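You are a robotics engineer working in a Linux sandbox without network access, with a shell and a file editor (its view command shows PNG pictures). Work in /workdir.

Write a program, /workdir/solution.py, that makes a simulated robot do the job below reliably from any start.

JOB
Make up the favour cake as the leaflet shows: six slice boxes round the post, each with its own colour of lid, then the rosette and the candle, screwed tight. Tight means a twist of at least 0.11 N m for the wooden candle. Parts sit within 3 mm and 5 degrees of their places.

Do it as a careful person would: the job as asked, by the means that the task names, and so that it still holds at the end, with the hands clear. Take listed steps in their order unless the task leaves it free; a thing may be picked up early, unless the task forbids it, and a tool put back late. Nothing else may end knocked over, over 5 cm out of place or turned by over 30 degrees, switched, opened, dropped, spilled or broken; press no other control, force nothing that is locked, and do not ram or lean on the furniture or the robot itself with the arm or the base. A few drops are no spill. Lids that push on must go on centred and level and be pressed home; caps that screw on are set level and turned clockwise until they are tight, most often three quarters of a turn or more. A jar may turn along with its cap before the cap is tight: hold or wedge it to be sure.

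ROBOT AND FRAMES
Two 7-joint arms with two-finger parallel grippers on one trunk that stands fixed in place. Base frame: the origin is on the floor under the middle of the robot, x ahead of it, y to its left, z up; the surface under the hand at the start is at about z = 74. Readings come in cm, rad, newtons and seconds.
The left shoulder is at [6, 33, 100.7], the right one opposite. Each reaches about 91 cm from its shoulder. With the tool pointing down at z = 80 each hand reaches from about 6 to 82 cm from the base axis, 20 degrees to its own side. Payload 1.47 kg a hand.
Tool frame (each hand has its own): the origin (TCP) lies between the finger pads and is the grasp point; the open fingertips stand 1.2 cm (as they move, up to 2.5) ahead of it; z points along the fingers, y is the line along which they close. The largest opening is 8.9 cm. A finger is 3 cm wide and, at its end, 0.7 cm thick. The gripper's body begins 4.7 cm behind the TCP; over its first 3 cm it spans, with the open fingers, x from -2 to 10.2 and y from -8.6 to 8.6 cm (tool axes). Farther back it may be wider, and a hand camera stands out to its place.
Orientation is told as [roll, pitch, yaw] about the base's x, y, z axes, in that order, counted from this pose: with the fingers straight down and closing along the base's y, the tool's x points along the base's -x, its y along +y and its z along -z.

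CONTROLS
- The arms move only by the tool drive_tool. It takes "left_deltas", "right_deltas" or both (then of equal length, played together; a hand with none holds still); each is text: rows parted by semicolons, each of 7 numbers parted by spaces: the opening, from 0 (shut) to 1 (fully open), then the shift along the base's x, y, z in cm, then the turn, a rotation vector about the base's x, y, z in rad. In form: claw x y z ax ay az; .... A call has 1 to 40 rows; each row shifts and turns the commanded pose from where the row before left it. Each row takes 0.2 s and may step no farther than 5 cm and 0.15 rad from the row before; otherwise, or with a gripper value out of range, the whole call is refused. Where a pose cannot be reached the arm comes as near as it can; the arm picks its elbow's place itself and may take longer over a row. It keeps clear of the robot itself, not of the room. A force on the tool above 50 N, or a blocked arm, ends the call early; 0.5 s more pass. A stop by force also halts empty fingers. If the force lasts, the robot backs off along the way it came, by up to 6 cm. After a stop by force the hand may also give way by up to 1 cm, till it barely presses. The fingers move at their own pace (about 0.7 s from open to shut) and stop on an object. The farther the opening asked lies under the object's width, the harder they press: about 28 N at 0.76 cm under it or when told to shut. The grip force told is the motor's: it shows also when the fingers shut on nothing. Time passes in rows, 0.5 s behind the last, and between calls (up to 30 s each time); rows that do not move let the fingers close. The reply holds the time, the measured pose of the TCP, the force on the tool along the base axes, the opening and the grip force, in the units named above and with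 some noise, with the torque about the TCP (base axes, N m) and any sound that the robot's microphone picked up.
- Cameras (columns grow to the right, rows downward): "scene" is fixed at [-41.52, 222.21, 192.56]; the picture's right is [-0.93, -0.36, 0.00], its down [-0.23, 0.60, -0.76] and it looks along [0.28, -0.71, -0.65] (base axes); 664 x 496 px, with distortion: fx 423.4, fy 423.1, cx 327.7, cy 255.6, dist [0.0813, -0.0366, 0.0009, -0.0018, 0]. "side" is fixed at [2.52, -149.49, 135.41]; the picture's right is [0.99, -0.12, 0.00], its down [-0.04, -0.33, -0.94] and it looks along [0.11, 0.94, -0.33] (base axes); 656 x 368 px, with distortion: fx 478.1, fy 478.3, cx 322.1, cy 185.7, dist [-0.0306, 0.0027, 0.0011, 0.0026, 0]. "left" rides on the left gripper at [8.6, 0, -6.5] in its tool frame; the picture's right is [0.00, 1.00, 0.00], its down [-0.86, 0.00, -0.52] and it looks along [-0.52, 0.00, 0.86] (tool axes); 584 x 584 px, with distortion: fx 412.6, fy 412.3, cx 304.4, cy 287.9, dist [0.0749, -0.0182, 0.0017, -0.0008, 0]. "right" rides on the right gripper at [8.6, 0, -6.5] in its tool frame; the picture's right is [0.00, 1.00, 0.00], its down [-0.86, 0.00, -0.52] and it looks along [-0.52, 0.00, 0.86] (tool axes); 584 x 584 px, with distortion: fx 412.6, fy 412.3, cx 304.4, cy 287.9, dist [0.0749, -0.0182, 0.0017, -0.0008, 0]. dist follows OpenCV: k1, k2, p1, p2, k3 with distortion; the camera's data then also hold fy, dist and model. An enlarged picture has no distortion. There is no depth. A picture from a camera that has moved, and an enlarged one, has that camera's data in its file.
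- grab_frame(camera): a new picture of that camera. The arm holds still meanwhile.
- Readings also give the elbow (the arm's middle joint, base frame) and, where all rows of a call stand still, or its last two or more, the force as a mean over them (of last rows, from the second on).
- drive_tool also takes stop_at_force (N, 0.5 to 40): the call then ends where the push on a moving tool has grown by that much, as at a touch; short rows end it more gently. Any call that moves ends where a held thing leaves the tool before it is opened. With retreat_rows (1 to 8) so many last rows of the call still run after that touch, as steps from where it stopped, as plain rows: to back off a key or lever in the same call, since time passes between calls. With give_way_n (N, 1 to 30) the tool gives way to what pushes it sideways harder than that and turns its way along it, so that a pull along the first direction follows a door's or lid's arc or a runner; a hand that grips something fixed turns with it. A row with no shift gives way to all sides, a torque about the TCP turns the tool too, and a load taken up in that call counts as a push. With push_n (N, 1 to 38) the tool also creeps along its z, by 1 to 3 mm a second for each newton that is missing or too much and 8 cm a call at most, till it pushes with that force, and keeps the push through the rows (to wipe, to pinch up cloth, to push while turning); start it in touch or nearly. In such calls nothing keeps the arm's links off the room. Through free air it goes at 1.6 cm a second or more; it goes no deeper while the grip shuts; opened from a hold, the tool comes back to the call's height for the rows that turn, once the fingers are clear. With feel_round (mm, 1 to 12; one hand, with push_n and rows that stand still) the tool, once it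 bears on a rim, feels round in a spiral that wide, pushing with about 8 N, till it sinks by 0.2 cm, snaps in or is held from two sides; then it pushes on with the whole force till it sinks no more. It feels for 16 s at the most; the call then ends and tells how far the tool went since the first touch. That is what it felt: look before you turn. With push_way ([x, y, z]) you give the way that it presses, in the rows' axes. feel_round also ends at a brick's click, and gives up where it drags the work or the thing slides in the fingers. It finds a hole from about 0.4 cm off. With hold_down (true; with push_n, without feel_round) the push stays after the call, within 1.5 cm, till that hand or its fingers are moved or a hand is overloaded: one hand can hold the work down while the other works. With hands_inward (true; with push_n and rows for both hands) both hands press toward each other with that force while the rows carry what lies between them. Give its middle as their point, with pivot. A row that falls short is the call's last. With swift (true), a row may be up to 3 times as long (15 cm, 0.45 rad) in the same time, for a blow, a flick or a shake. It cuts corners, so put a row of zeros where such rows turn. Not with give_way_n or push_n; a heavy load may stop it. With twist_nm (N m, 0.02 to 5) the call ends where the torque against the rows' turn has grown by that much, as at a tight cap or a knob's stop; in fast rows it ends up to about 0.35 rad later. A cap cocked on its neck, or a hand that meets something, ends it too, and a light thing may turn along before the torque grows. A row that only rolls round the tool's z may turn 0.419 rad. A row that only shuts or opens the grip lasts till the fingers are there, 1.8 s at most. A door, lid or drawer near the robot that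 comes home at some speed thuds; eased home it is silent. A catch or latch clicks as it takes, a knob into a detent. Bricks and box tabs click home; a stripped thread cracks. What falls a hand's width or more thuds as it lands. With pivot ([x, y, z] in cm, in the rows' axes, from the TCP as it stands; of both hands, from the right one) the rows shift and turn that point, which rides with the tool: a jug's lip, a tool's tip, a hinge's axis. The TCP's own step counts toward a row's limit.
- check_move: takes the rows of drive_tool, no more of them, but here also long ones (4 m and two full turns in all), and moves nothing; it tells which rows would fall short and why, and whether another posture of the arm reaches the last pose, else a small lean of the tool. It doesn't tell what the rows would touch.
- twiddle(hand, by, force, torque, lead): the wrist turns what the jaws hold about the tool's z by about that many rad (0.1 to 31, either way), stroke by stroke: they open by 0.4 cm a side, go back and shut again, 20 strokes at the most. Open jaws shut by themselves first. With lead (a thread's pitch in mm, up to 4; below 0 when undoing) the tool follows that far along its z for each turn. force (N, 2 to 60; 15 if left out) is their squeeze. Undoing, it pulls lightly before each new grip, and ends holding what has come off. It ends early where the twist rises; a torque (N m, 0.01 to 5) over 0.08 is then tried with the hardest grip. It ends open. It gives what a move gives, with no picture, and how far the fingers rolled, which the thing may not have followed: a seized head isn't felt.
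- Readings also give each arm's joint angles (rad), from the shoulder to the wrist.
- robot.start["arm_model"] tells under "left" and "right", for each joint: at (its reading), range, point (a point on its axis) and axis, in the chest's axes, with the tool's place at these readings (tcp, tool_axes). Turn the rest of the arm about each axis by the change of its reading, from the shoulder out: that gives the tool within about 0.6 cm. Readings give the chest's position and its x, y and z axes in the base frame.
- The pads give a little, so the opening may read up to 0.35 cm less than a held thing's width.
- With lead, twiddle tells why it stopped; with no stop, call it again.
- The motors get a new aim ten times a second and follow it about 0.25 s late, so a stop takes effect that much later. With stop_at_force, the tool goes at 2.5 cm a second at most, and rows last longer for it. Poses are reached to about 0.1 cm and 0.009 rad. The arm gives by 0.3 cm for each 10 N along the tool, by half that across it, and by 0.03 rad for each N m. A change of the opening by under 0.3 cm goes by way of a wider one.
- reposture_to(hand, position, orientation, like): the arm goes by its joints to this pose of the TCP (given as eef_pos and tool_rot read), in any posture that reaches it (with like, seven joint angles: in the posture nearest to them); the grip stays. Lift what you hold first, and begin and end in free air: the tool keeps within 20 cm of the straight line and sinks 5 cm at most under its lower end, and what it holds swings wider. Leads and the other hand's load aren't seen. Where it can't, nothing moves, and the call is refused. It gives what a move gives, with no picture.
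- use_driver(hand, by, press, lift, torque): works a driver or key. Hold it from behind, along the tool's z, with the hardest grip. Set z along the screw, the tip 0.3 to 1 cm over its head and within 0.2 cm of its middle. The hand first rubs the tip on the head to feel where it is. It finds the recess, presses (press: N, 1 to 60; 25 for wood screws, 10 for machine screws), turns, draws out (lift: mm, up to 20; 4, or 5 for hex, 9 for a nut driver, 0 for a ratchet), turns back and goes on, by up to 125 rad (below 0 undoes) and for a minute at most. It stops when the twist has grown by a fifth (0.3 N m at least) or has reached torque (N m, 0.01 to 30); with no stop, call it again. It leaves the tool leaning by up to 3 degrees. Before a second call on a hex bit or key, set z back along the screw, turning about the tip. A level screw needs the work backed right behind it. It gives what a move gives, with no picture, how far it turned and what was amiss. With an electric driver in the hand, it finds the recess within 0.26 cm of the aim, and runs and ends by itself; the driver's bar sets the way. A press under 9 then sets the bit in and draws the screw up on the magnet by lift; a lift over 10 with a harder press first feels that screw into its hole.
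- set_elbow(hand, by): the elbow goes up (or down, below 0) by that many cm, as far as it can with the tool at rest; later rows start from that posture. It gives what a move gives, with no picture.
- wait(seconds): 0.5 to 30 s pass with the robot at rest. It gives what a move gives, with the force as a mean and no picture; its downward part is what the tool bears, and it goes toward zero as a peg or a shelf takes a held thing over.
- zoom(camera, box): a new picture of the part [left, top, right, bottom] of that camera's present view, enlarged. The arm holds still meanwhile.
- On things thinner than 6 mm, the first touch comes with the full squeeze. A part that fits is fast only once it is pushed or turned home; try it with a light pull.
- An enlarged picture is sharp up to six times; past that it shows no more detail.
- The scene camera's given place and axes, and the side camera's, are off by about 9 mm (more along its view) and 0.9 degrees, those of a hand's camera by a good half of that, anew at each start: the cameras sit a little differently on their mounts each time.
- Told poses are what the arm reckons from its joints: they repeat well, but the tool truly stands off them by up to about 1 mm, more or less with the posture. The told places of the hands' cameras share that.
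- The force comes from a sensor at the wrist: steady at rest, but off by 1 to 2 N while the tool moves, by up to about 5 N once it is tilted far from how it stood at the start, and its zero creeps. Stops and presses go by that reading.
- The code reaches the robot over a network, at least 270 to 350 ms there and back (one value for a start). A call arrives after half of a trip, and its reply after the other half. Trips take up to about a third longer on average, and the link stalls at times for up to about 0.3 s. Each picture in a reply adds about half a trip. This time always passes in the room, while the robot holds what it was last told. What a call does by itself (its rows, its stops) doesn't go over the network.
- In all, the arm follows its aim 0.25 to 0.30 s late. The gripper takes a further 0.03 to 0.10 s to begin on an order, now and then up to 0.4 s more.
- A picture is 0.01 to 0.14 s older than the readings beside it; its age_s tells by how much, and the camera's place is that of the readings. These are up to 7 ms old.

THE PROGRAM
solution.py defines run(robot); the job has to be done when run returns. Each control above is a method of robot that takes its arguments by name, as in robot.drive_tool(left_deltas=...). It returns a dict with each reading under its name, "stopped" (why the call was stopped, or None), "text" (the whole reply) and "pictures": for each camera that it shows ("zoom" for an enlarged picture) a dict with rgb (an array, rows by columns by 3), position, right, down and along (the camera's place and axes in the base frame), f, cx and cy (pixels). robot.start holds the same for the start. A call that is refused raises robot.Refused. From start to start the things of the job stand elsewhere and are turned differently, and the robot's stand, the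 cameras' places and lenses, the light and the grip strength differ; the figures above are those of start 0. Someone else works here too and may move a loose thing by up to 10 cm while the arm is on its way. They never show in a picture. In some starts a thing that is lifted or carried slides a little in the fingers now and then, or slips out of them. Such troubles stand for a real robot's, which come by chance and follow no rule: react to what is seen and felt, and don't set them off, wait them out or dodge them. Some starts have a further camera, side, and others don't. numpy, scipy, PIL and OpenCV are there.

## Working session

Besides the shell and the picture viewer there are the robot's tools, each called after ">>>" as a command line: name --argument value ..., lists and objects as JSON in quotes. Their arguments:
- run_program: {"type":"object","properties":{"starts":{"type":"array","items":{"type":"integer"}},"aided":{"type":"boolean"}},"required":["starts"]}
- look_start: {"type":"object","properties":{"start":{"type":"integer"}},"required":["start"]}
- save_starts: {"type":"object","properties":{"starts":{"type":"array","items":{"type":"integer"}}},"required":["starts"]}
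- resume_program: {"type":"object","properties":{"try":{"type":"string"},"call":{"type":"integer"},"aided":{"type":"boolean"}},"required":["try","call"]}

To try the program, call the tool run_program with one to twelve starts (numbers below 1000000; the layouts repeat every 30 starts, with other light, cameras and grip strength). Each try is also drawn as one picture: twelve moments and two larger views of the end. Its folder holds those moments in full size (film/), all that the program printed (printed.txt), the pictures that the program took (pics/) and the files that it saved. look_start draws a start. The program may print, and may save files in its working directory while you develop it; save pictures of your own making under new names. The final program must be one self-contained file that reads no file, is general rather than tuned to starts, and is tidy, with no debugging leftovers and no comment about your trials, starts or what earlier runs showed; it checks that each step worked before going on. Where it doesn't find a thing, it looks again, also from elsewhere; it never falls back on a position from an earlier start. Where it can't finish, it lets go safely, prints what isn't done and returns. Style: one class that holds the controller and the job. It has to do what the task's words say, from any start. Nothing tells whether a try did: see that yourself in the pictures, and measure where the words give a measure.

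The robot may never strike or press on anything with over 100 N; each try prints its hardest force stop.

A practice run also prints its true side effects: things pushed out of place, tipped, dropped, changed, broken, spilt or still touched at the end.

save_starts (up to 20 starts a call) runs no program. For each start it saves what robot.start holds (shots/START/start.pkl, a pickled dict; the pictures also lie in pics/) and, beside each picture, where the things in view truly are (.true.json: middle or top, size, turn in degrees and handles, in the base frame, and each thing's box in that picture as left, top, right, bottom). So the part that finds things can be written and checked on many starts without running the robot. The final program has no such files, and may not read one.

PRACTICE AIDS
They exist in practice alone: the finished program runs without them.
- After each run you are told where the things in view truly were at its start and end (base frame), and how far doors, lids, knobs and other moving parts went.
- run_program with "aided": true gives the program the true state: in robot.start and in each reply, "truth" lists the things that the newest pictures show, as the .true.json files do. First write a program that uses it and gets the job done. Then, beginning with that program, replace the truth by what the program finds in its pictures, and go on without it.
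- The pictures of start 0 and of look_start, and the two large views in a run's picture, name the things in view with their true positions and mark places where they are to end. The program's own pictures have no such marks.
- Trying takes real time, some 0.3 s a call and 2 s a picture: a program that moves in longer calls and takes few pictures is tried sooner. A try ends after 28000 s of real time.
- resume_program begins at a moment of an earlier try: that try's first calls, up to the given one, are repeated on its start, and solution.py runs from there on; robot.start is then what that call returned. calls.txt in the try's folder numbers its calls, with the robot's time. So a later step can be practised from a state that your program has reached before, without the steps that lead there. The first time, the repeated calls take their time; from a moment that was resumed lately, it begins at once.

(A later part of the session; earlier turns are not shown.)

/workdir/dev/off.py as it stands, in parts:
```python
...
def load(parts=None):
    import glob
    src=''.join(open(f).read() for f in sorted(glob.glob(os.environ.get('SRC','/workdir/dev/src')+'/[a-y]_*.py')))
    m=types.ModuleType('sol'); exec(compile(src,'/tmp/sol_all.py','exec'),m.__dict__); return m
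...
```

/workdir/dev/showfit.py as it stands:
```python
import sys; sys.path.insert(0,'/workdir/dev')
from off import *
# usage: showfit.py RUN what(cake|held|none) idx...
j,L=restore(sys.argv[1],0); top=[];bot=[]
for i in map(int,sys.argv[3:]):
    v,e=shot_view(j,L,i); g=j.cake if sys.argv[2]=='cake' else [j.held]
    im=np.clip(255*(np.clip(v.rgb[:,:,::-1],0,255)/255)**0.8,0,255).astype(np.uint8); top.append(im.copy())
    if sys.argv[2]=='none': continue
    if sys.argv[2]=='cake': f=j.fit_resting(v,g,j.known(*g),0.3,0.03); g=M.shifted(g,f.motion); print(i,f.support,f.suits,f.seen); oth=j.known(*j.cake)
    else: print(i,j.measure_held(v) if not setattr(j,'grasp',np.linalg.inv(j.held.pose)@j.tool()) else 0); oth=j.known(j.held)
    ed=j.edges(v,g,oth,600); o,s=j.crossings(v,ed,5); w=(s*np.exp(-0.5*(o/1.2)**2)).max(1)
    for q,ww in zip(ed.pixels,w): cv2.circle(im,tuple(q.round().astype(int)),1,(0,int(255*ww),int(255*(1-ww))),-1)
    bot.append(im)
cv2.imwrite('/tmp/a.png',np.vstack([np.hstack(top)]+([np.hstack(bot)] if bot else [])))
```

```bash
cd /workdir && sed -n 418,452p runs/017_start16/log.txt | cut -c1-200; echo; grep -n "GET_TO\|SEARCH\|found in" runs/017_start13/log.txt | cut -c1-170 | tail -22
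```

```text
         fit board+5 sup 0.52 suits 0.84 seen 0.24 d=[-0.0, -0.013, 0.017, 0.003, -0.002, 0.002] [cake  err [-0.06  0.17  0.09] yaw -0.5 tilt 0.2/0]
         off [0.023 0.615 0.006]
 359.1 c177 drive l 4  [47.44, -10.41, 81.26] F [0.4, -0.4, -0.8] Tz 0.0 yaw 2.051 ff 27.2 w 0.56 q [0.2, 0.8, 0.8, 0.1]  
 361.6 c178 drive l 8  [45.19, -11.61, 81.8] F [0.4, -0.5, -0.4] Tz -0.01 yaw 2.045 ff 26.5 w 0.56 q [0.2, 0.8, 0.8, 0.1]  
 361.6 c179 look #64 line_up left
         fit box sup 0.80 suits 0.82 seen 0.73 d=[-0.001, -0.023, 0.017, -0.004, -0.006, -0.001] [brown err [0.09 0.01 0.06] yaw 0.3 tilt 0.2/0]
         fit board+5 sup 0.48 suits 0.76 seen 0.23 d=[0.014, -0.097, -0.003, -0.005, -0.001, -0.01] [cake  err [-0.04  0.09  0.07] yaw -1.1 tilt 0.3/0]
         off [ 0.017 -0.066  0.009]
 364.5 c180 drive l 6 {'stop_at_force': 4.0} [47.1, -10.63, 80.68] F [0.1, -0.6, -0.5] Tz 0.0 yaw 2.037 ff 26.7 w 0.56 q [0.2, 0.8, 0.8, 0.1]  
 364.5 c181 look #65 line_up left
         fit box sup 0.78 suits 0.82 seen 0.72 d=[-0.006, 0.018, 0.01, -0.0, 0.006, -0.001] [brown err [ 0.09 -0.03  0.03] yaw -0.1 tilt 0.5/0]
         fit box sup 0.79 suits 0.81 seen 0.72 d=[0.005, 0.018, 0.009, 0.001, 0.009, -0.001] [brown err [ 0.09 -0.04  0.04] yaw -0.1 tilt 0.6/0]
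         fit box sup 0.79 suits 0.81 seen 0.72 d=[0.005, 0.018, 0.009, 0.001, 0.009, -0.001] [brown err [ 0.09 -0.04  0.04] yaw -0.1 tilt 0.6/0]
         fit board+5 sup 0.47 suits 0.82 seen 0.26 d=[-0.025, 0.073, 0.02, -0.002, -0.001, 0.004] [cake  err [-0.06  0.14  0.09] yaw -0.9 tilt 0.1/0]
         off [0.062 0.003 0.009]
 367.5 c182 drive l 9 {'stop_at_force': 3.5} [47.51, -10.5, 79.85] F [0.3, -0.3, 0.3] Tz -0.01 yaw 2.037 ff 27.2 w 0.56 q [0.2, 0.8, 0.8, 0.1] STOP stopped in row 6 (left hand): the force on the tool 
 367.5 c182 MISS [ 0.08 -0.04  0.78] 0.006
 369.3 c183 drive l 6 {'stop_at_force': 8.0} [47.5, -10.49, 79.84] F [0.8, -0.2, 0.8] Tz -0.01 yaw 2.047 ff 26.6 w 0.56 q [0.2, 0.8, 0.8, 0.1] STOP stopped in row 5 (left hand): the force on the tool 
 369.3 c183 MISS [ 0.07 -0.03  0.97] 0.010
 369.3 c184 look #66 insert left
         fit box sup 0.80 suits 0.80 seen 0.60 d=[0.011, 0.005, -0.01, 0.002, 0.0, 0.003] [brown err [ 0.07 -0.05  0.03] yaw 0.3 tilt 0.4/1]
         fit board+5 sup 0.49 suits 0.84 seen 0.24 d=[-0.015, 0.043, 0.019, 0.003, -0.001, 0.006] [cake  err [-0.07  0.18  0.09] yaw -0.5 tilt 0.2/0]
         off [0.067 0.596 0.007]
 371.9 c185 drive l 4  [47.45, -10.46, 81.19] F [0.4, -0.5, -0.6] Tz 0.0 yaw 2.046 ff 27.0 w 0.56 q [0.2, 0.8, 0.8, 0.1]  
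 371.9 c185 INSERT -> False missing [] cpu 5.7
 373.6 c186 drive l 4  [47.48, -10.49, 84.2] F [0.4, -0.6, -0.7] Tz 0.0 yaw 2.047 ff 27.1 w 0.56 q [0.2, 0.8, 0.8, 0.1]  
 377.0 c187 drive l 12  [32.22, -13.52, 81.45] F [0.3, -0.4, -0.5] Tz 0.0 yaw 2.044 ff 26.6 w 0.56 q [0.2, 0.6, 0.9, 0.4]  
 380.3 c188 drive l 15 {'stop_at_force': 3.0} [32.24, -13.51, 78.5] F [0.5, -0.5, 0.0] Tz -0.02 yaw 2.044 ff 26.5 w 0.56 q [0.3, 0.7, 0.8, 0.4] STOP stopped in row 12 (left hand): the force on the too
 380.3 c188 MISS [0.01 0.01 1.04] 0.004
 381.8 c189 drive l 2  [32.25, -13.52, 78.5] F [0.6, -0.7, -0.2] Tz -0.01 yaw 2.044 ff 0.1 w 2.2 q [0.3, 0.7, 0.8, 0.4]  
 383.9 c190 drive l 6  [32.32, -13.47, 87.53] F [0.5, -0.4, -0.3] Tz -0.01 yaw 2.044 ff 0.0 w 2.2 q [0.2, 0.5, 1.0, 0.3]  
 388.3 c191 drive l 17  [43.95, 54.13, 99.98] F [0.5, -0.3, 0.1] Tz 0.0 yaw -2.634 ff 0.0 w 8.86 q [-0.9, -0.1, 0.3, -0.0]  
 389.6 c192 drive l 2  [44.07, 53.98, 99.95] F [0.4, -0.6, 0.1] Tz 0.0 yaw -2.635 ff 0.0 w 8.86 q [-0.9, -0.1, 0.4, -0.0]  
 392.8 c193 drive r 11  [43.07, -11.97, 100.01] F [0.5, 0.4, 0.5] Tz 0.01 yaw -3.14 ff 0.0 w 8.89 q [-0.5, -0.3, 0.9, 0.3]  
 392.8 c194 look #67 overview right

31:  51.5 c30  found in #4 board None [61.3 -1.6 74. ] tilt 0 sup 0.48 suits 0.80 seen 0.69 [cake  err [-0.75  0.06  0.08] yaw 0.4 tilt 0.0/0]
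32:  51.5 c30  found in #9 board None [62.  -1.1 74. ] tilt 0 sup 0.63 suits 0.75 seen 0.65 [cake  err [0.01 0.61 0.08] yaw 0.2 tilt 0.0/0]
33:  51.5 c30  found in #10 board None [62.1 -1.3 74. ] tilt 0 sup 0.62 suits 0.82 seen 0.94 [cake  err [0.1  0.44 0.08] yaw -0.0 tilt 0.0/0]
76:  96.4 c48  found in #1 lid brown [74.5 43.3 74. ] tilt 0 sup 0.88 suits 0.90 seen 1.00 [brown err [-0.05 -0.07  0.  ] yaw 0.1 tilt 0.0/0]
77:  96.4 c48  found in #1 box brown [57.8 47.1 74. ] tilt 0 sup 0.48 suits 0.75 seen 1.00 [brown err [-0.07 -0.04  0.03] yaw -0.3 tilt 0.0/0]
78:  96.4 c48  found in #2 box brown [76.1 31.3 74. ] tilt 0 sup 0.82 suits 0.78 seen 1.00 [brown err [ 0.02 -0.01  0.04] yaw 0.5 tilt 0.0/0]
79:  96.4 c48  found in #2 lid pink [66.1 21.8 74. ] tilt 0 sup 0.86 suits 0.91 seen 0.62 [pink  err [ 0.05 -0.03 -0.01] yaw -0.0 tilt 0.0/0]
80:  96.4 c48  found in #3 rosette None [77.8 14.3 74. ] tilt 0 sup 0.97 suits 0.95 seen 1.00 [gold  err [-0.08 -0.01  0.  ] yaw -0.0 tilt 0.0/0]
81:  96.4 c48  found in #3 lid cream [55.1 27.5 74. ] tilt 0 sup 0.90 suits 0.90 seen 0.75 [cream err [-0.08 -0.02  0.  ] yaw 0.2 tilt 0.0/0]
82:  96.4 c48  found in #4 lid brown [43.6  7.2 74. ] tilt 0 sup 0.88 suits 0.88 seen 1.00 [brown err [-0.1  -0.05  0.  ] yaw 0.4 tilt 0.0/0]
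83:  96.4 c48  found in #7 box cream [ 76.6 -31.3  74. ] tilt 0 sup 0.60 suits 0.93 seen 0.61 [cream err [1.85 0.48 0.03] yaw -120.7 tilt 0.0/0]
84:  96.4 c48  found in #7 box pink [ 63.1 -33.2  74. ] tilt 0 sup 0.81 suits 0.89 seen 0.96 [pink  err [0.11 0.02 0.04] yaw -0.1 tilt 0.0/0]
85:  96.4 c48  found in #8 lid pink [ 80.8 -47.9  74. ] tilt 0 sup 0.85 suits 0.94 seen 1.00 [pink  err [ 0.04 -0.1   0.  ] yaw -0.1 tilt 0.0/0]
86:  96.4 c48  found in #9 box cream [ 74.9 -17.5  74. ] tilt 0 sup 0.61 suits 0.81 seen 1.00 [cream err [0.05 0.06 0.03] yaw -0.4 tilt 0.0/0]
87:  96.4 c48  found in #9 lid cream [ 62.9 -20.7  74. ] tilt 0 sup 0.84 suits 0.77 seen 1.00 [cream err [0.09 0.05 0.01] yaw -0.2 tilt 0.0/0]
88:  96.4 c48  found in #9 candle None [77.9 -7.8 74. ] tilt 0 sup 0.45 suits 0.80 seen 1.00 [woode err [ 0.1  -0.04 -0.  ] yaw -0.0 tilt 0.0/0]
89:  96.4 c48  found in #10 box pink [ 40.8 -13.2  74. ] tilt 0 sup 0.71 suits 0.78 seen 1.00 [pink  err [ 0.01 -0.05  0.03] yaw -0.2 tilt 0.0/0]
90:  96.4 c48  GET_TO_KNOW_THE_TABLE missing [] n=14 cpu 29.9
653: 573.2 c278 found in #95 lid brown [80.5 43.3 74. ] tilt 0 sup 0.91 suits 0.90 seen 1.00 [brown err [-0.1   0.03  0.01] yaw -0.2 tilt 0.0/0]
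654: 573.2 c278 SEARCH_ALL -> None missing [] cpu 3.1
```

```bash
cd /workdir && python dev/showfit.py 017_start16 cake 64 65 66; sed -n 372,417p runs/017_start16/log.txt | grep -v "fit box" | cut -c1-170
```

```text
64 0.486817715814901 0.7470936055971339 0.23316912972085385
65 0.49863686207855 0.8394095223163722 0.2634146341463415
66 0.5131576392111081 0.8435031416029323 0.23887973640856672
         fit board+5 sup 0.51 suits 0.85 seen 0.26 d=[-0.057, 0.122, 0.018, 0.003, -0.002, 0.008] [cake  err [-0.07  0.16  0.09] yaw -0.7 tilt 0.2/0]
         off [ 0.172 -0.024  0.011]
 336.6 c162 drive l 2 {'stop_at_force': 4.0} [47.12, -10.57, 80.7] F [0.6, -0.5, -0.7] Tz -0.01 yaw 2.042 ff 27.1 w 0.56 q [0.2, 0.8, 0.8, 0.1]  
 336.6 c163 look #58 line_up left
         fit board+5 sup 0.49 suits 0.85 seen 0.26 d=[-0.009, 0.001, 0.016, 0.002, -0.002, 0.001] [cake  err [-0.07  0.18  0.09] yaw -0.7 tilt 0.2/0]
         off [0.011 0.061 0.005]
 340.0 c164 drive l 10 {'stop_at_force': 3.5} [47.46, -10.43, 79.86] F [0.2, -0.5, -0.2] Tz -0.01 yaw 2.042 ff 26.7 w 0.56 q [0.2, 0.8, 0.8, 0.1] STOP stopped in row 7 (l
 340.0 c164 MISS [ 0.01 -0.01  0.81] 0.005
 341.8 c165 drive l 7 {'stop_at_force': 8.0} [47.46, -10.49, 79.8] F [0.2, 0.0, 1.0] Tz 0.02 yaw 2.044 ff 27.5 w 0.56 q [0.2, 0.8, 0.8, 0.1] STOP stopped in row 5 (left h
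 341.8 c165 MISS [ 0.01 -0.07  0.95] 0.007
 341.8 c166 look #59 insert left
         fit board+5 sup 0.50 suits 0.85 seen 0.24 d=[-0.046, -0.014, 0.021, 0.003, -0.002, 0.001] [cake  err [-0.11  0.17  0.1 ] yaw -0.6 tilt 0.2/0]
         off [0.03  0.597 0.012]
 344.2 c167 drive l 4  [47.44, -10.42, 81.17] F [0.6, -0.5, -0.6] Tz -0.01 yaw 2.044 ff 26.7 w 0.56 q [0.2, 0.8, 0.8, 0.1]  
 346.8 c168 drive l 8  [45.2, -11.57, 81.73] F [0.5, -0.3, -0.5] Tz 0.0 yaw 2.042 ff 26.5 w 0.56 q [0.2, 0.8, 0.8, 0.1]  
 346.8 c169 look #60 line_up left
         fit board+5 sup 0.48 suits 0.75 seen 0.24 d=[0.037, -0.077, 0.006, -0.005, -0.0, -0.009] [cake  err [-0.06  0.11  0.08] yaw -1.1 tilt 0.3/0]
         off [ 0.12  -0.111  0.014]
 349.7 c170 drive l 6 {'stop_at_force': 4.0} [47.21, -10.74, 80.69] F [0.4, -0.6, -0.5] Tz -0.01 yaw 2.044 ff 26.5 w 0.56 q [0.2, 0.8, 0.8, 0.1]  
 349.7 c171 look #61 line_up left
         fit board+5 sup 0.51 suits 0.84 seen 0.26 d=[0.005, 0.091, 0.018, 0.002, -0.002, 0.008] [cake  err [-0.06  0.18  0.09] yaw -0.6 tilt 0.2/0]
         off [0.175 0.064 0.008]
 351.9 c172 drive l 2 {'stop_at_force': 4.0} [47.2, -10.55, 80.67] F [0.4, -0.3, -0.6] Tz 0.0 yaw 2.044 ff 26.8 w 0.56 q [0.2, 0.8, 0.8, 0.1]  
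 351.9 c173 look #62 line_up left
         fit board+5 sup 0.53 suits 0.84 seen 0.26 d=[-0.022, -0.007, 0.012, 0.002, -0.002, -0.0] [cake  err [-0.07  0.18  0.09] yaw -0.6 tilt 0.1/0]
         off [0.065 0.026 0.006]
 354.8 c174 drive l 9 {'stop_at_force': 3.5} [47.5, -10.45, 79.88] F [0.4, -0.4, 0.3] Tz 0.0 yaw 2.042 ff 27.2 w 0.56 q [0.2, 0.8, 0.8, 0.1] STOP stopped in row 6 (left h
 354.8 c174 MISS [ 0.03 -0.03  0.82] 0.008
 356.7 c175 drive l 7 {'stop_at_force': 8.0} [47.48, -10.45, 79.84] F [-0.1, -0.4, 0.5] Tz 0.0 yaw 2.051 ff 26.8 w 0.56 q [0.2, 0.8, 0.8, 0.1] STOP stopped in row 5 (left
 356.7 c175 MISS [ 0.01 -0.03  0.98] 0.005
 356.7 c176 look #63 insert left
```

View /tmp/a.png

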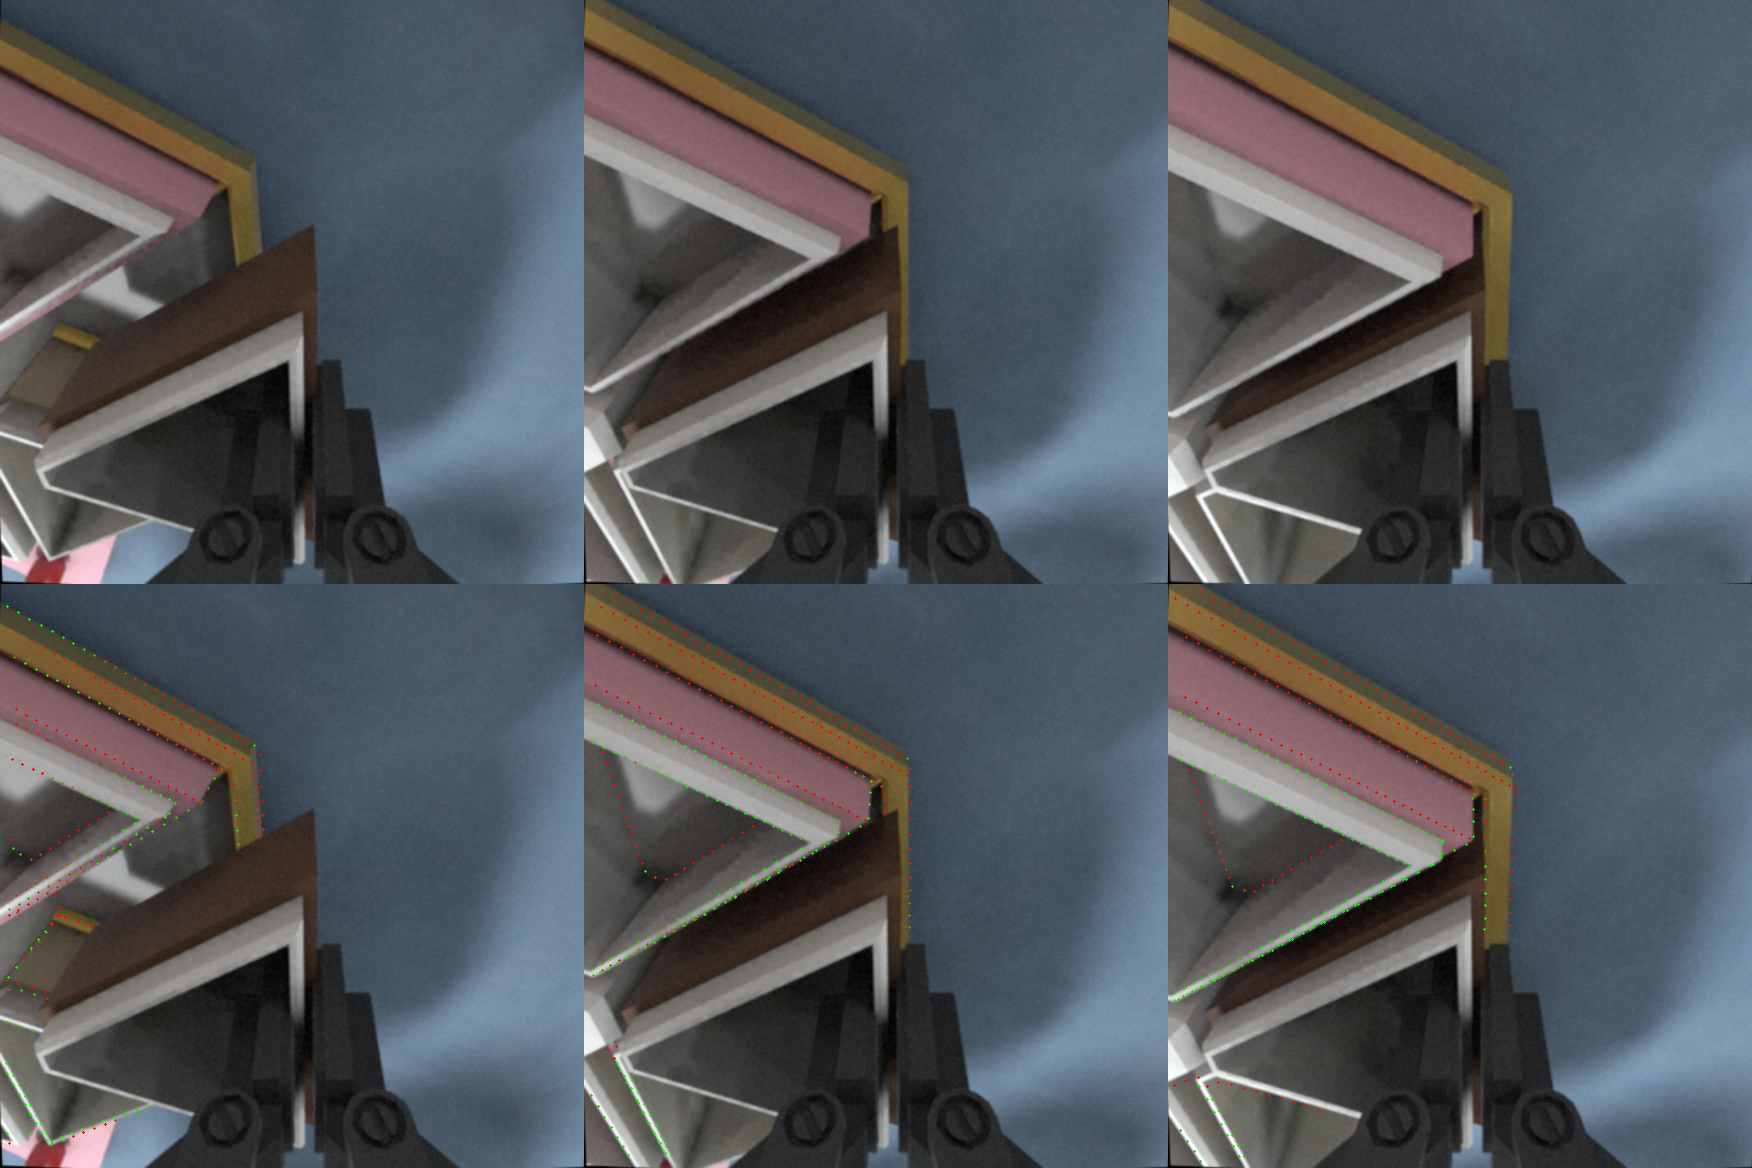

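```bash
cd /workdir && cat dev/regress.py; python - <<'E'
import pickle
L=pickle.load(open('runs/017_start16/log.pkl','rb'))
e=L['log'][65]
for t in e['truth'][:6]: print(t)
for p in e['cake']: print(p['kind'],p['colour'],p['seat'][:3,3].round(2),p['pose'][:3,3].round(2))
E
grep SETTLE runs/017_start16/log.txt | cut -c1-150
```

```text
import sys; sys.path.insert(0,'/workdir/dev')
from off import *
from numpy.linalg import inv,norm
from collections import defaultdict
rng=np.random.default_rng(1); out=defaultdict(list)
def tpose(e,p):
    c=[x for x in e['truth'] if x['name'].split()[-1]==p.kind]
    if not c: return None
    x=min(c,key=lambda x:norm(np.array(x['centre'])-M.middle(p)))
    if x['tilt']>1.5 or norm(np.array(x['centre'])-M.middle(p))>1: return None
    yaw=np.radians(x['yaw'])
    if p.kind=='board': yaw=M.heading(p.pose)+(yaw-M.heading(p.pose)+np.pi/6)%(np.pi/3)-np.pi/6
    if p.kind in('rosette','candle'): yaw=M.heading(p.pose)
    return M.frame(x['centre'],yaw)@M.frame(-p.mesh.centre)
for run in sys.argv[1:]:
    j,L=restore(run,0)
    for i,e in enumerate(L['log']):
        if not e['truth'] or e['name'] not in('pick','line_up','insert','attempt'): continue
        v,e=shot_view(j,L,i); p=j.held
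        def rec(key,T,pose,f):
            er=M.twist_of(inv(T)@pose); out[key].append((norm(er[:2]),abs(er[2]),np.degrees(norm(er[3:5] if key.split()[-1] in('rosette','candle') else er[3:])),f.support,f.score,run,i))
        if p and (T:=tpose(e,p)) is not None:
            pads=j.tool()@M.frame((0,0,M.fingertip(j.width())-0.7))
            p.pose=pads@M.pose_of(rng.standard_normal(6)*[0.08,0,0.15,0,0.05,0.01])@inv(pads)@T; j.grasp=inv(p.pose)@j.tool()
            fs=[]; inner=j.fit; j.fit=lambda *a:(fs.append(inner(*a)),fs[-1])[1]; j.measure_held(v); del j.fit
            rec('held '+p.kind,T,p.pose,max(fs,key=lambda f:f.support))
        if e['name']!='pick' and (T:=tpose(e,j.cake[0])) is not None:
            j.move_cake(T@M.frame((*rng.standard_normal(2)*0.2,0),rng.standard_normal()*0.015)@inv(j.cake[0].pose))
            f=j.fit_resting(v,j.cake,j.known(*j.cake),0.3,0.03); j.move_cake(f.motion); T[2,3]=74; rec('cake',T,j.cake[0].pose,f)
        if e['name']=='attempt':
            q=min(j.loose,key=lambda q:norm(M.middle(q)-j.tool()[:3,3]))
            if (T:=tpose(e,q)) is not None:
                q.pose=T; f=j.fit(v,[q],j.known(q),q.pose,(0.15,0.15,0.2,0.03,0.03,0.04)); rec('settle '+q.kind,T,f.motion@T,f)
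        if e['name']=='pick' and not p:
            q=min(j.loose,key=lambda q:norm(M.middle(q)-j.tool()[:3,3]))
            if (T:=tpose(e,q)) is not None:
                f=j.fit_loose(v,q,j.known(q),0.3,0.06); rec('loose '+q.kind,T,f.motion@q.pose,f)
for k,r in sorted(out.items()):
    a=np.array([x[:5] for x in r]); w=r[int(np.argmax(a[:,0]+a[:,1]/2+a[:,2]/15))]
    print('%-15s n=%3d xy %s z %s ang %s score %s worst %s'%(k,len(a),*[np.percentile(a[:,c],[50,90,100]).round(2) for c in range(3)],np.percentile(a[:,4],[0,10,50]).round(2),w[5:]))
{'name': 'cake board', 'centre': [54.5, -6.9, 78.0], 'size': [17.9, 20.7, 8.1], 'yaw': -92.0, 'tilt': 0, 'foot_top_z': [74.0, 82.1]}
{'name': 'pink slice box', 'centre': [54.7, -2.1, 77.0], 'size': [6.8, 9.1, 4.4], 'yaw': 88.0, 'tilt': 0, 'foot_top_z': [74.8, 79.2]}
{'name': 'pink slice lid', 'centre': [49.6, 9.2, 75.6], 'size': [6.8, 9.1, 3.2], 'yaw': -56.0, 'tilt': 0, 'foot_top_z': [74.0, 77.2]}
{'name': 'cream slice box', 'centre': [50.5, -4.3, 77.0], 'size': [6.8, 9.1, 4.4], 'yaw': 147.0, 'tilt': 0, 'foot_top_z': [74.8, 79.2]}
{'name': 'cream slice lid', 'centre': [37.7, 14.1, 75.6], 'size': [6.8, 9.1, 3.2], 'yaw': -90.0, 'tilt': 0, 'foot_top_z': [74.0, 77.2]}
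{'name': 'brown slice box', 'centre': [58.7, -4.7, 77.0], 'size': [6.8, 9.1, 4.4], 'yaw': 27.0, 'tilt': 0, 'foot_top_z': [74.8, 79.2]}
board None [0. 0. 0.] [54.46 -6.83 74.  ]
box cream [2.36 4.13 0.8 ] [58.45 -9.41 74.8 ]
box brown [-2.38  4.1   0.8 ] [58.68 -4.68 74.8 ]
box pink [4.83 0.18 0.8 ] [ 54.38 -11.66  74.8 ]
box pink [-4.76 -0.04  0.8 ] [54.68 -2.08 74.8 ]
box cream [-2.35 -4.13  0.8 ] [50.47 -4.26 74.8 ]
 159.2 c69  SETTLE cream box True off [0.023 0.026 0.003] [cream err [-0.12  0.19  0.06] yaw -0.6 tilt 0.0/0] cpu 0.3
 191.8 c87  SETTLE brown box True off [0.017 0.012 0.003] [brown err [ 0.08 -0.03  0.04] yaw 0.6 tilt 0.1/0] cpu 0.3
 231.3 c107 SETTLE pink box True off [0.201 0.134 0.047] [pink  err [0.07 0.08 0.16] yaw -0.4 tilt 2.6/0] cpu 0.4
 261.6 c123 SETTLE pink box True off [0.041 0.013 0.005] [pink  err [0.01 0.15 0.04] yaw -0.7 tilt 0.0/0] cpu 0.3
 294.3 c139 SETTLE cream box True off [0.031 0.016 0.004] [cream err [-0.06  0.15  0.05] yaw -0.1 tilt 0.1/0] cpu 0.3
 427.3 c214 SETTLE brown box True off [0.056 0.02  0.002] [brown err [-0.02  0.14  0.05] yaw -0.2 tilt 0.1/0] cpu 0.3
 462.8 c232 SETTLE cream lid True off [ 0.087 -0.021  0.002] [cream err [ 0.03  0.17 -0.02] yaw -0.7 tilt 0.1/0] cpu 0.3
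 505.5 c253 SETTLE brown lid True off [ 0.062 -0.015  0.003] [brown err [ 0.05  0.   -0.01] yaw 0.2 tilt 0.1/0] cpu 0.5
 541.5 c272 SETTLE pink lid True off [ 0.027 -0.005  0.002] [pink  err [ 0.06  0.01 -0.  ] yaw 0.1 tilt 0.1/0] cpu 0.3
 581.4 c293 SETTLE pink lid True off [ 0.16  -0.144  0.011] [pink  err [-0.13  0.25 -0.14] yaw -0.1 tilt 0.5/0] cpu 0.3
 614.8 c310 SETTLE cream lid True off [ 0.058 -0.005  0.001] [cream err [-0.06  0.15 -0.  ] yaw -0.7 tilt 0.0/0] cpu 0.3
 650.3 c328 SETTLE brown lid True off [ 0.082 -0.02   0.004] [brown err [ 0.03 -0.05 -0.01] yaw 0.7 tilt 0.2/0] cpu 0.3
 679.1 c344 SETTLE rosette True off [ 0.069 -0.006  0.001] [gold  err [ 0.07  0.02 -0.01] yaw -0.0 tilt 0.0/0] cpu 0.3
 715.6 c363 SETTLE candle True off [ 0.011 -0.002  0.001] [woode err [-0.06  0.17 -0.  ] yaw 0.0 tilt 0.1/0] cpu 0.3
```

```bash
cd /workdir && cat > solution.py <<'E'
def run(robot):
    print(robot.start['left_eef_pos'])
    r=robot.drive_tool(left_deltas="0 0 0 0 0 0 0; 0 0 0 0 0 0 0",push_n=6,feel_round=3)
    print(r['text'])
    r=robot.wait(seconds=0.5)
    print(r['left_eef_pos'],r['left_force'])
E
sed -n 160,168p runs/017_start16/calls.txt | cut -c1-150
```

```text
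160 334.6 s drive_tool
161 334.9 s grab_frame
162 336.6 s drive_tool
163 337.0 s grab_frame
164 340.0 s drive_tool
165 341.8 s drive_tool
166 342.1 s grab_frame
167 344.2 s drive_tool
168 346.8 s drive_tool
```

>>> resume_program --try "017_start16" --call 164

```text
start 16: the program ran to its end; ended at 349 s after 2 calls; force stops 0; side effects: cake box5 is still touched; picture: runs/018_start16/film.png
truly, at the start (base frame, cm): cake board middle [54.6, -7.0, 78.0], turned -91.0 degrees; pink slice box middle [64.8, -36.4, 76.2], turned -78.0 degrees; pink slice lid middle [49.6, 9.2, 75.6], turned -56.0 degrees; cream slice box middle [43.4, -44.2, 76.2], turned 15.0 degrees; cream slice lid middle [37.7, 14.1, 75.6], turned -90.0 degrees; brown slice box middle [56.6, 21.1, 76.2], turned 89.0 degrees; brown slice lid middle [61.0, 37.1, 75.6], turned 2.0 degrees; pink slice box middle [31.5, -20.5, 76.2], turned -83.0 degrees; pink slice lid middle [63.1, -50.8, 75.6], turned 171.0 degrees; cream slice box middle [67.2, -26.4, 76.2], turned 92.0 degrees; cream slice lid middle [42.1, -27.7, 75.6], turned 177.0 degrees; brown slice box middle [38.1, 37.6, 76.2], turned -76.0 degrees; brown slice lid middle [73.8, 26.8, 75.6], turned -158.0 degrees; gold rosette middle [61.7, 10.2, 74.7], turned -118.0 degrees; wooden candle middle [74.3, -41.5, 77.3], turned -154.0 degrees
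truly, at the end (base frame, cm): cake board middle [54.4, -6.8, 78.0], turned -92.0 degrees; pink slice box middle [54.6, -2.1, 77.0], turned 88.0 degrees; pink slice lid middle [49.6, 9.2, 75.6], turned -56.0 degrees; cream slice box middle [50.4, -4.3, 77.0], turned 148.0 degrees; cream slice lid middle [37.7, 14.1, 75.6], turned -90.0 degrees; brown slice box middle [58.6, -4.6, 77.0], turned 28.0 degrees; brown slice lid middle [61.0, 37.1, 75.6], turned 2.0 degrees; pink slice box middle [54.3, -11.5, 77.0], turned -92.0 degrees; pink slice lid middle [63.1, -50.8, 75.6], turned 171.0 degrees; cream slice box middle [58.4, -9.3, 77.0], turned -32.0 degrees; cream slice lid middle [42.1, -27.7, 75.6], turned 177.0 degrees; brown slice box middle [50.2, -9.1, 77.0], turned -152.0 degrees; brown slice lid middle [73.8, 26.8, 75.6], turned -158.0 degrees; gold rosette middle [61.7, 10.2, 74.7], turned -118.0 degrees; wooden candle middle [74.3, -41.5, 77.3], turned -154.0 degrees; leaflet middle [87.9, -6.5, 87.3], turned -90.0 degrees
[47.46, -10.42, 79.86]
time_s: 347.1
left_eef_pos: [47.47, -10.63, 79.27]
left_tool_rot: [0.012, 0.003, 2.061]
left_force: [0.5, -0.7, 0.6]
left_mean force: [-0.07, -0.16, 4.82]
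left_wrist_torque: [0.04, 0.1, -0.02]
left_grip_width: 0.56
left_finger_force: 27.0
left_joint angles: [0.183, 0.84, 0.801, 1.613, -0.677, 0.99, 0.122]
left_elbow: [29.1, 24.9, 117.62]
right_eef_pos: [43.94, -53.99, 100.02]
right_tool_rot: [0.0, -0.004, 2.635]
right_force: [0.5, 0.3, 0.7]
right_mean force: [0.62, 0.21, 0.56]
right_wrist_torque: [-0.04, 0.07, 0.0]
right_grip_width: 8.89
right_finger_force: 0.0
right_joint angles: [-0.922, -0.148, 0.393, 2.093, 0.061, 1.19, -0.049]
right_elbow: [7.9, -32.21, 130.41]
left joints allow a turn about the tool's z of: [3.316, -3.84]
the left tool went since the first touch: [0.02, -0.18, -0.56]
chest position: [0.02, -0.02, 100.7]
chest axes: [[1.0, 0.0, 0.0], [0.0, 1.0, 0.0], [0.0, 0.0, 1.0]]
stopped in row 2 (left hand): it sank and bears again, or is held from two sides; the commanded pose is now the measured one
[47.48, -10.64, 79.27] [0.5, -0.1, -0.1]
```

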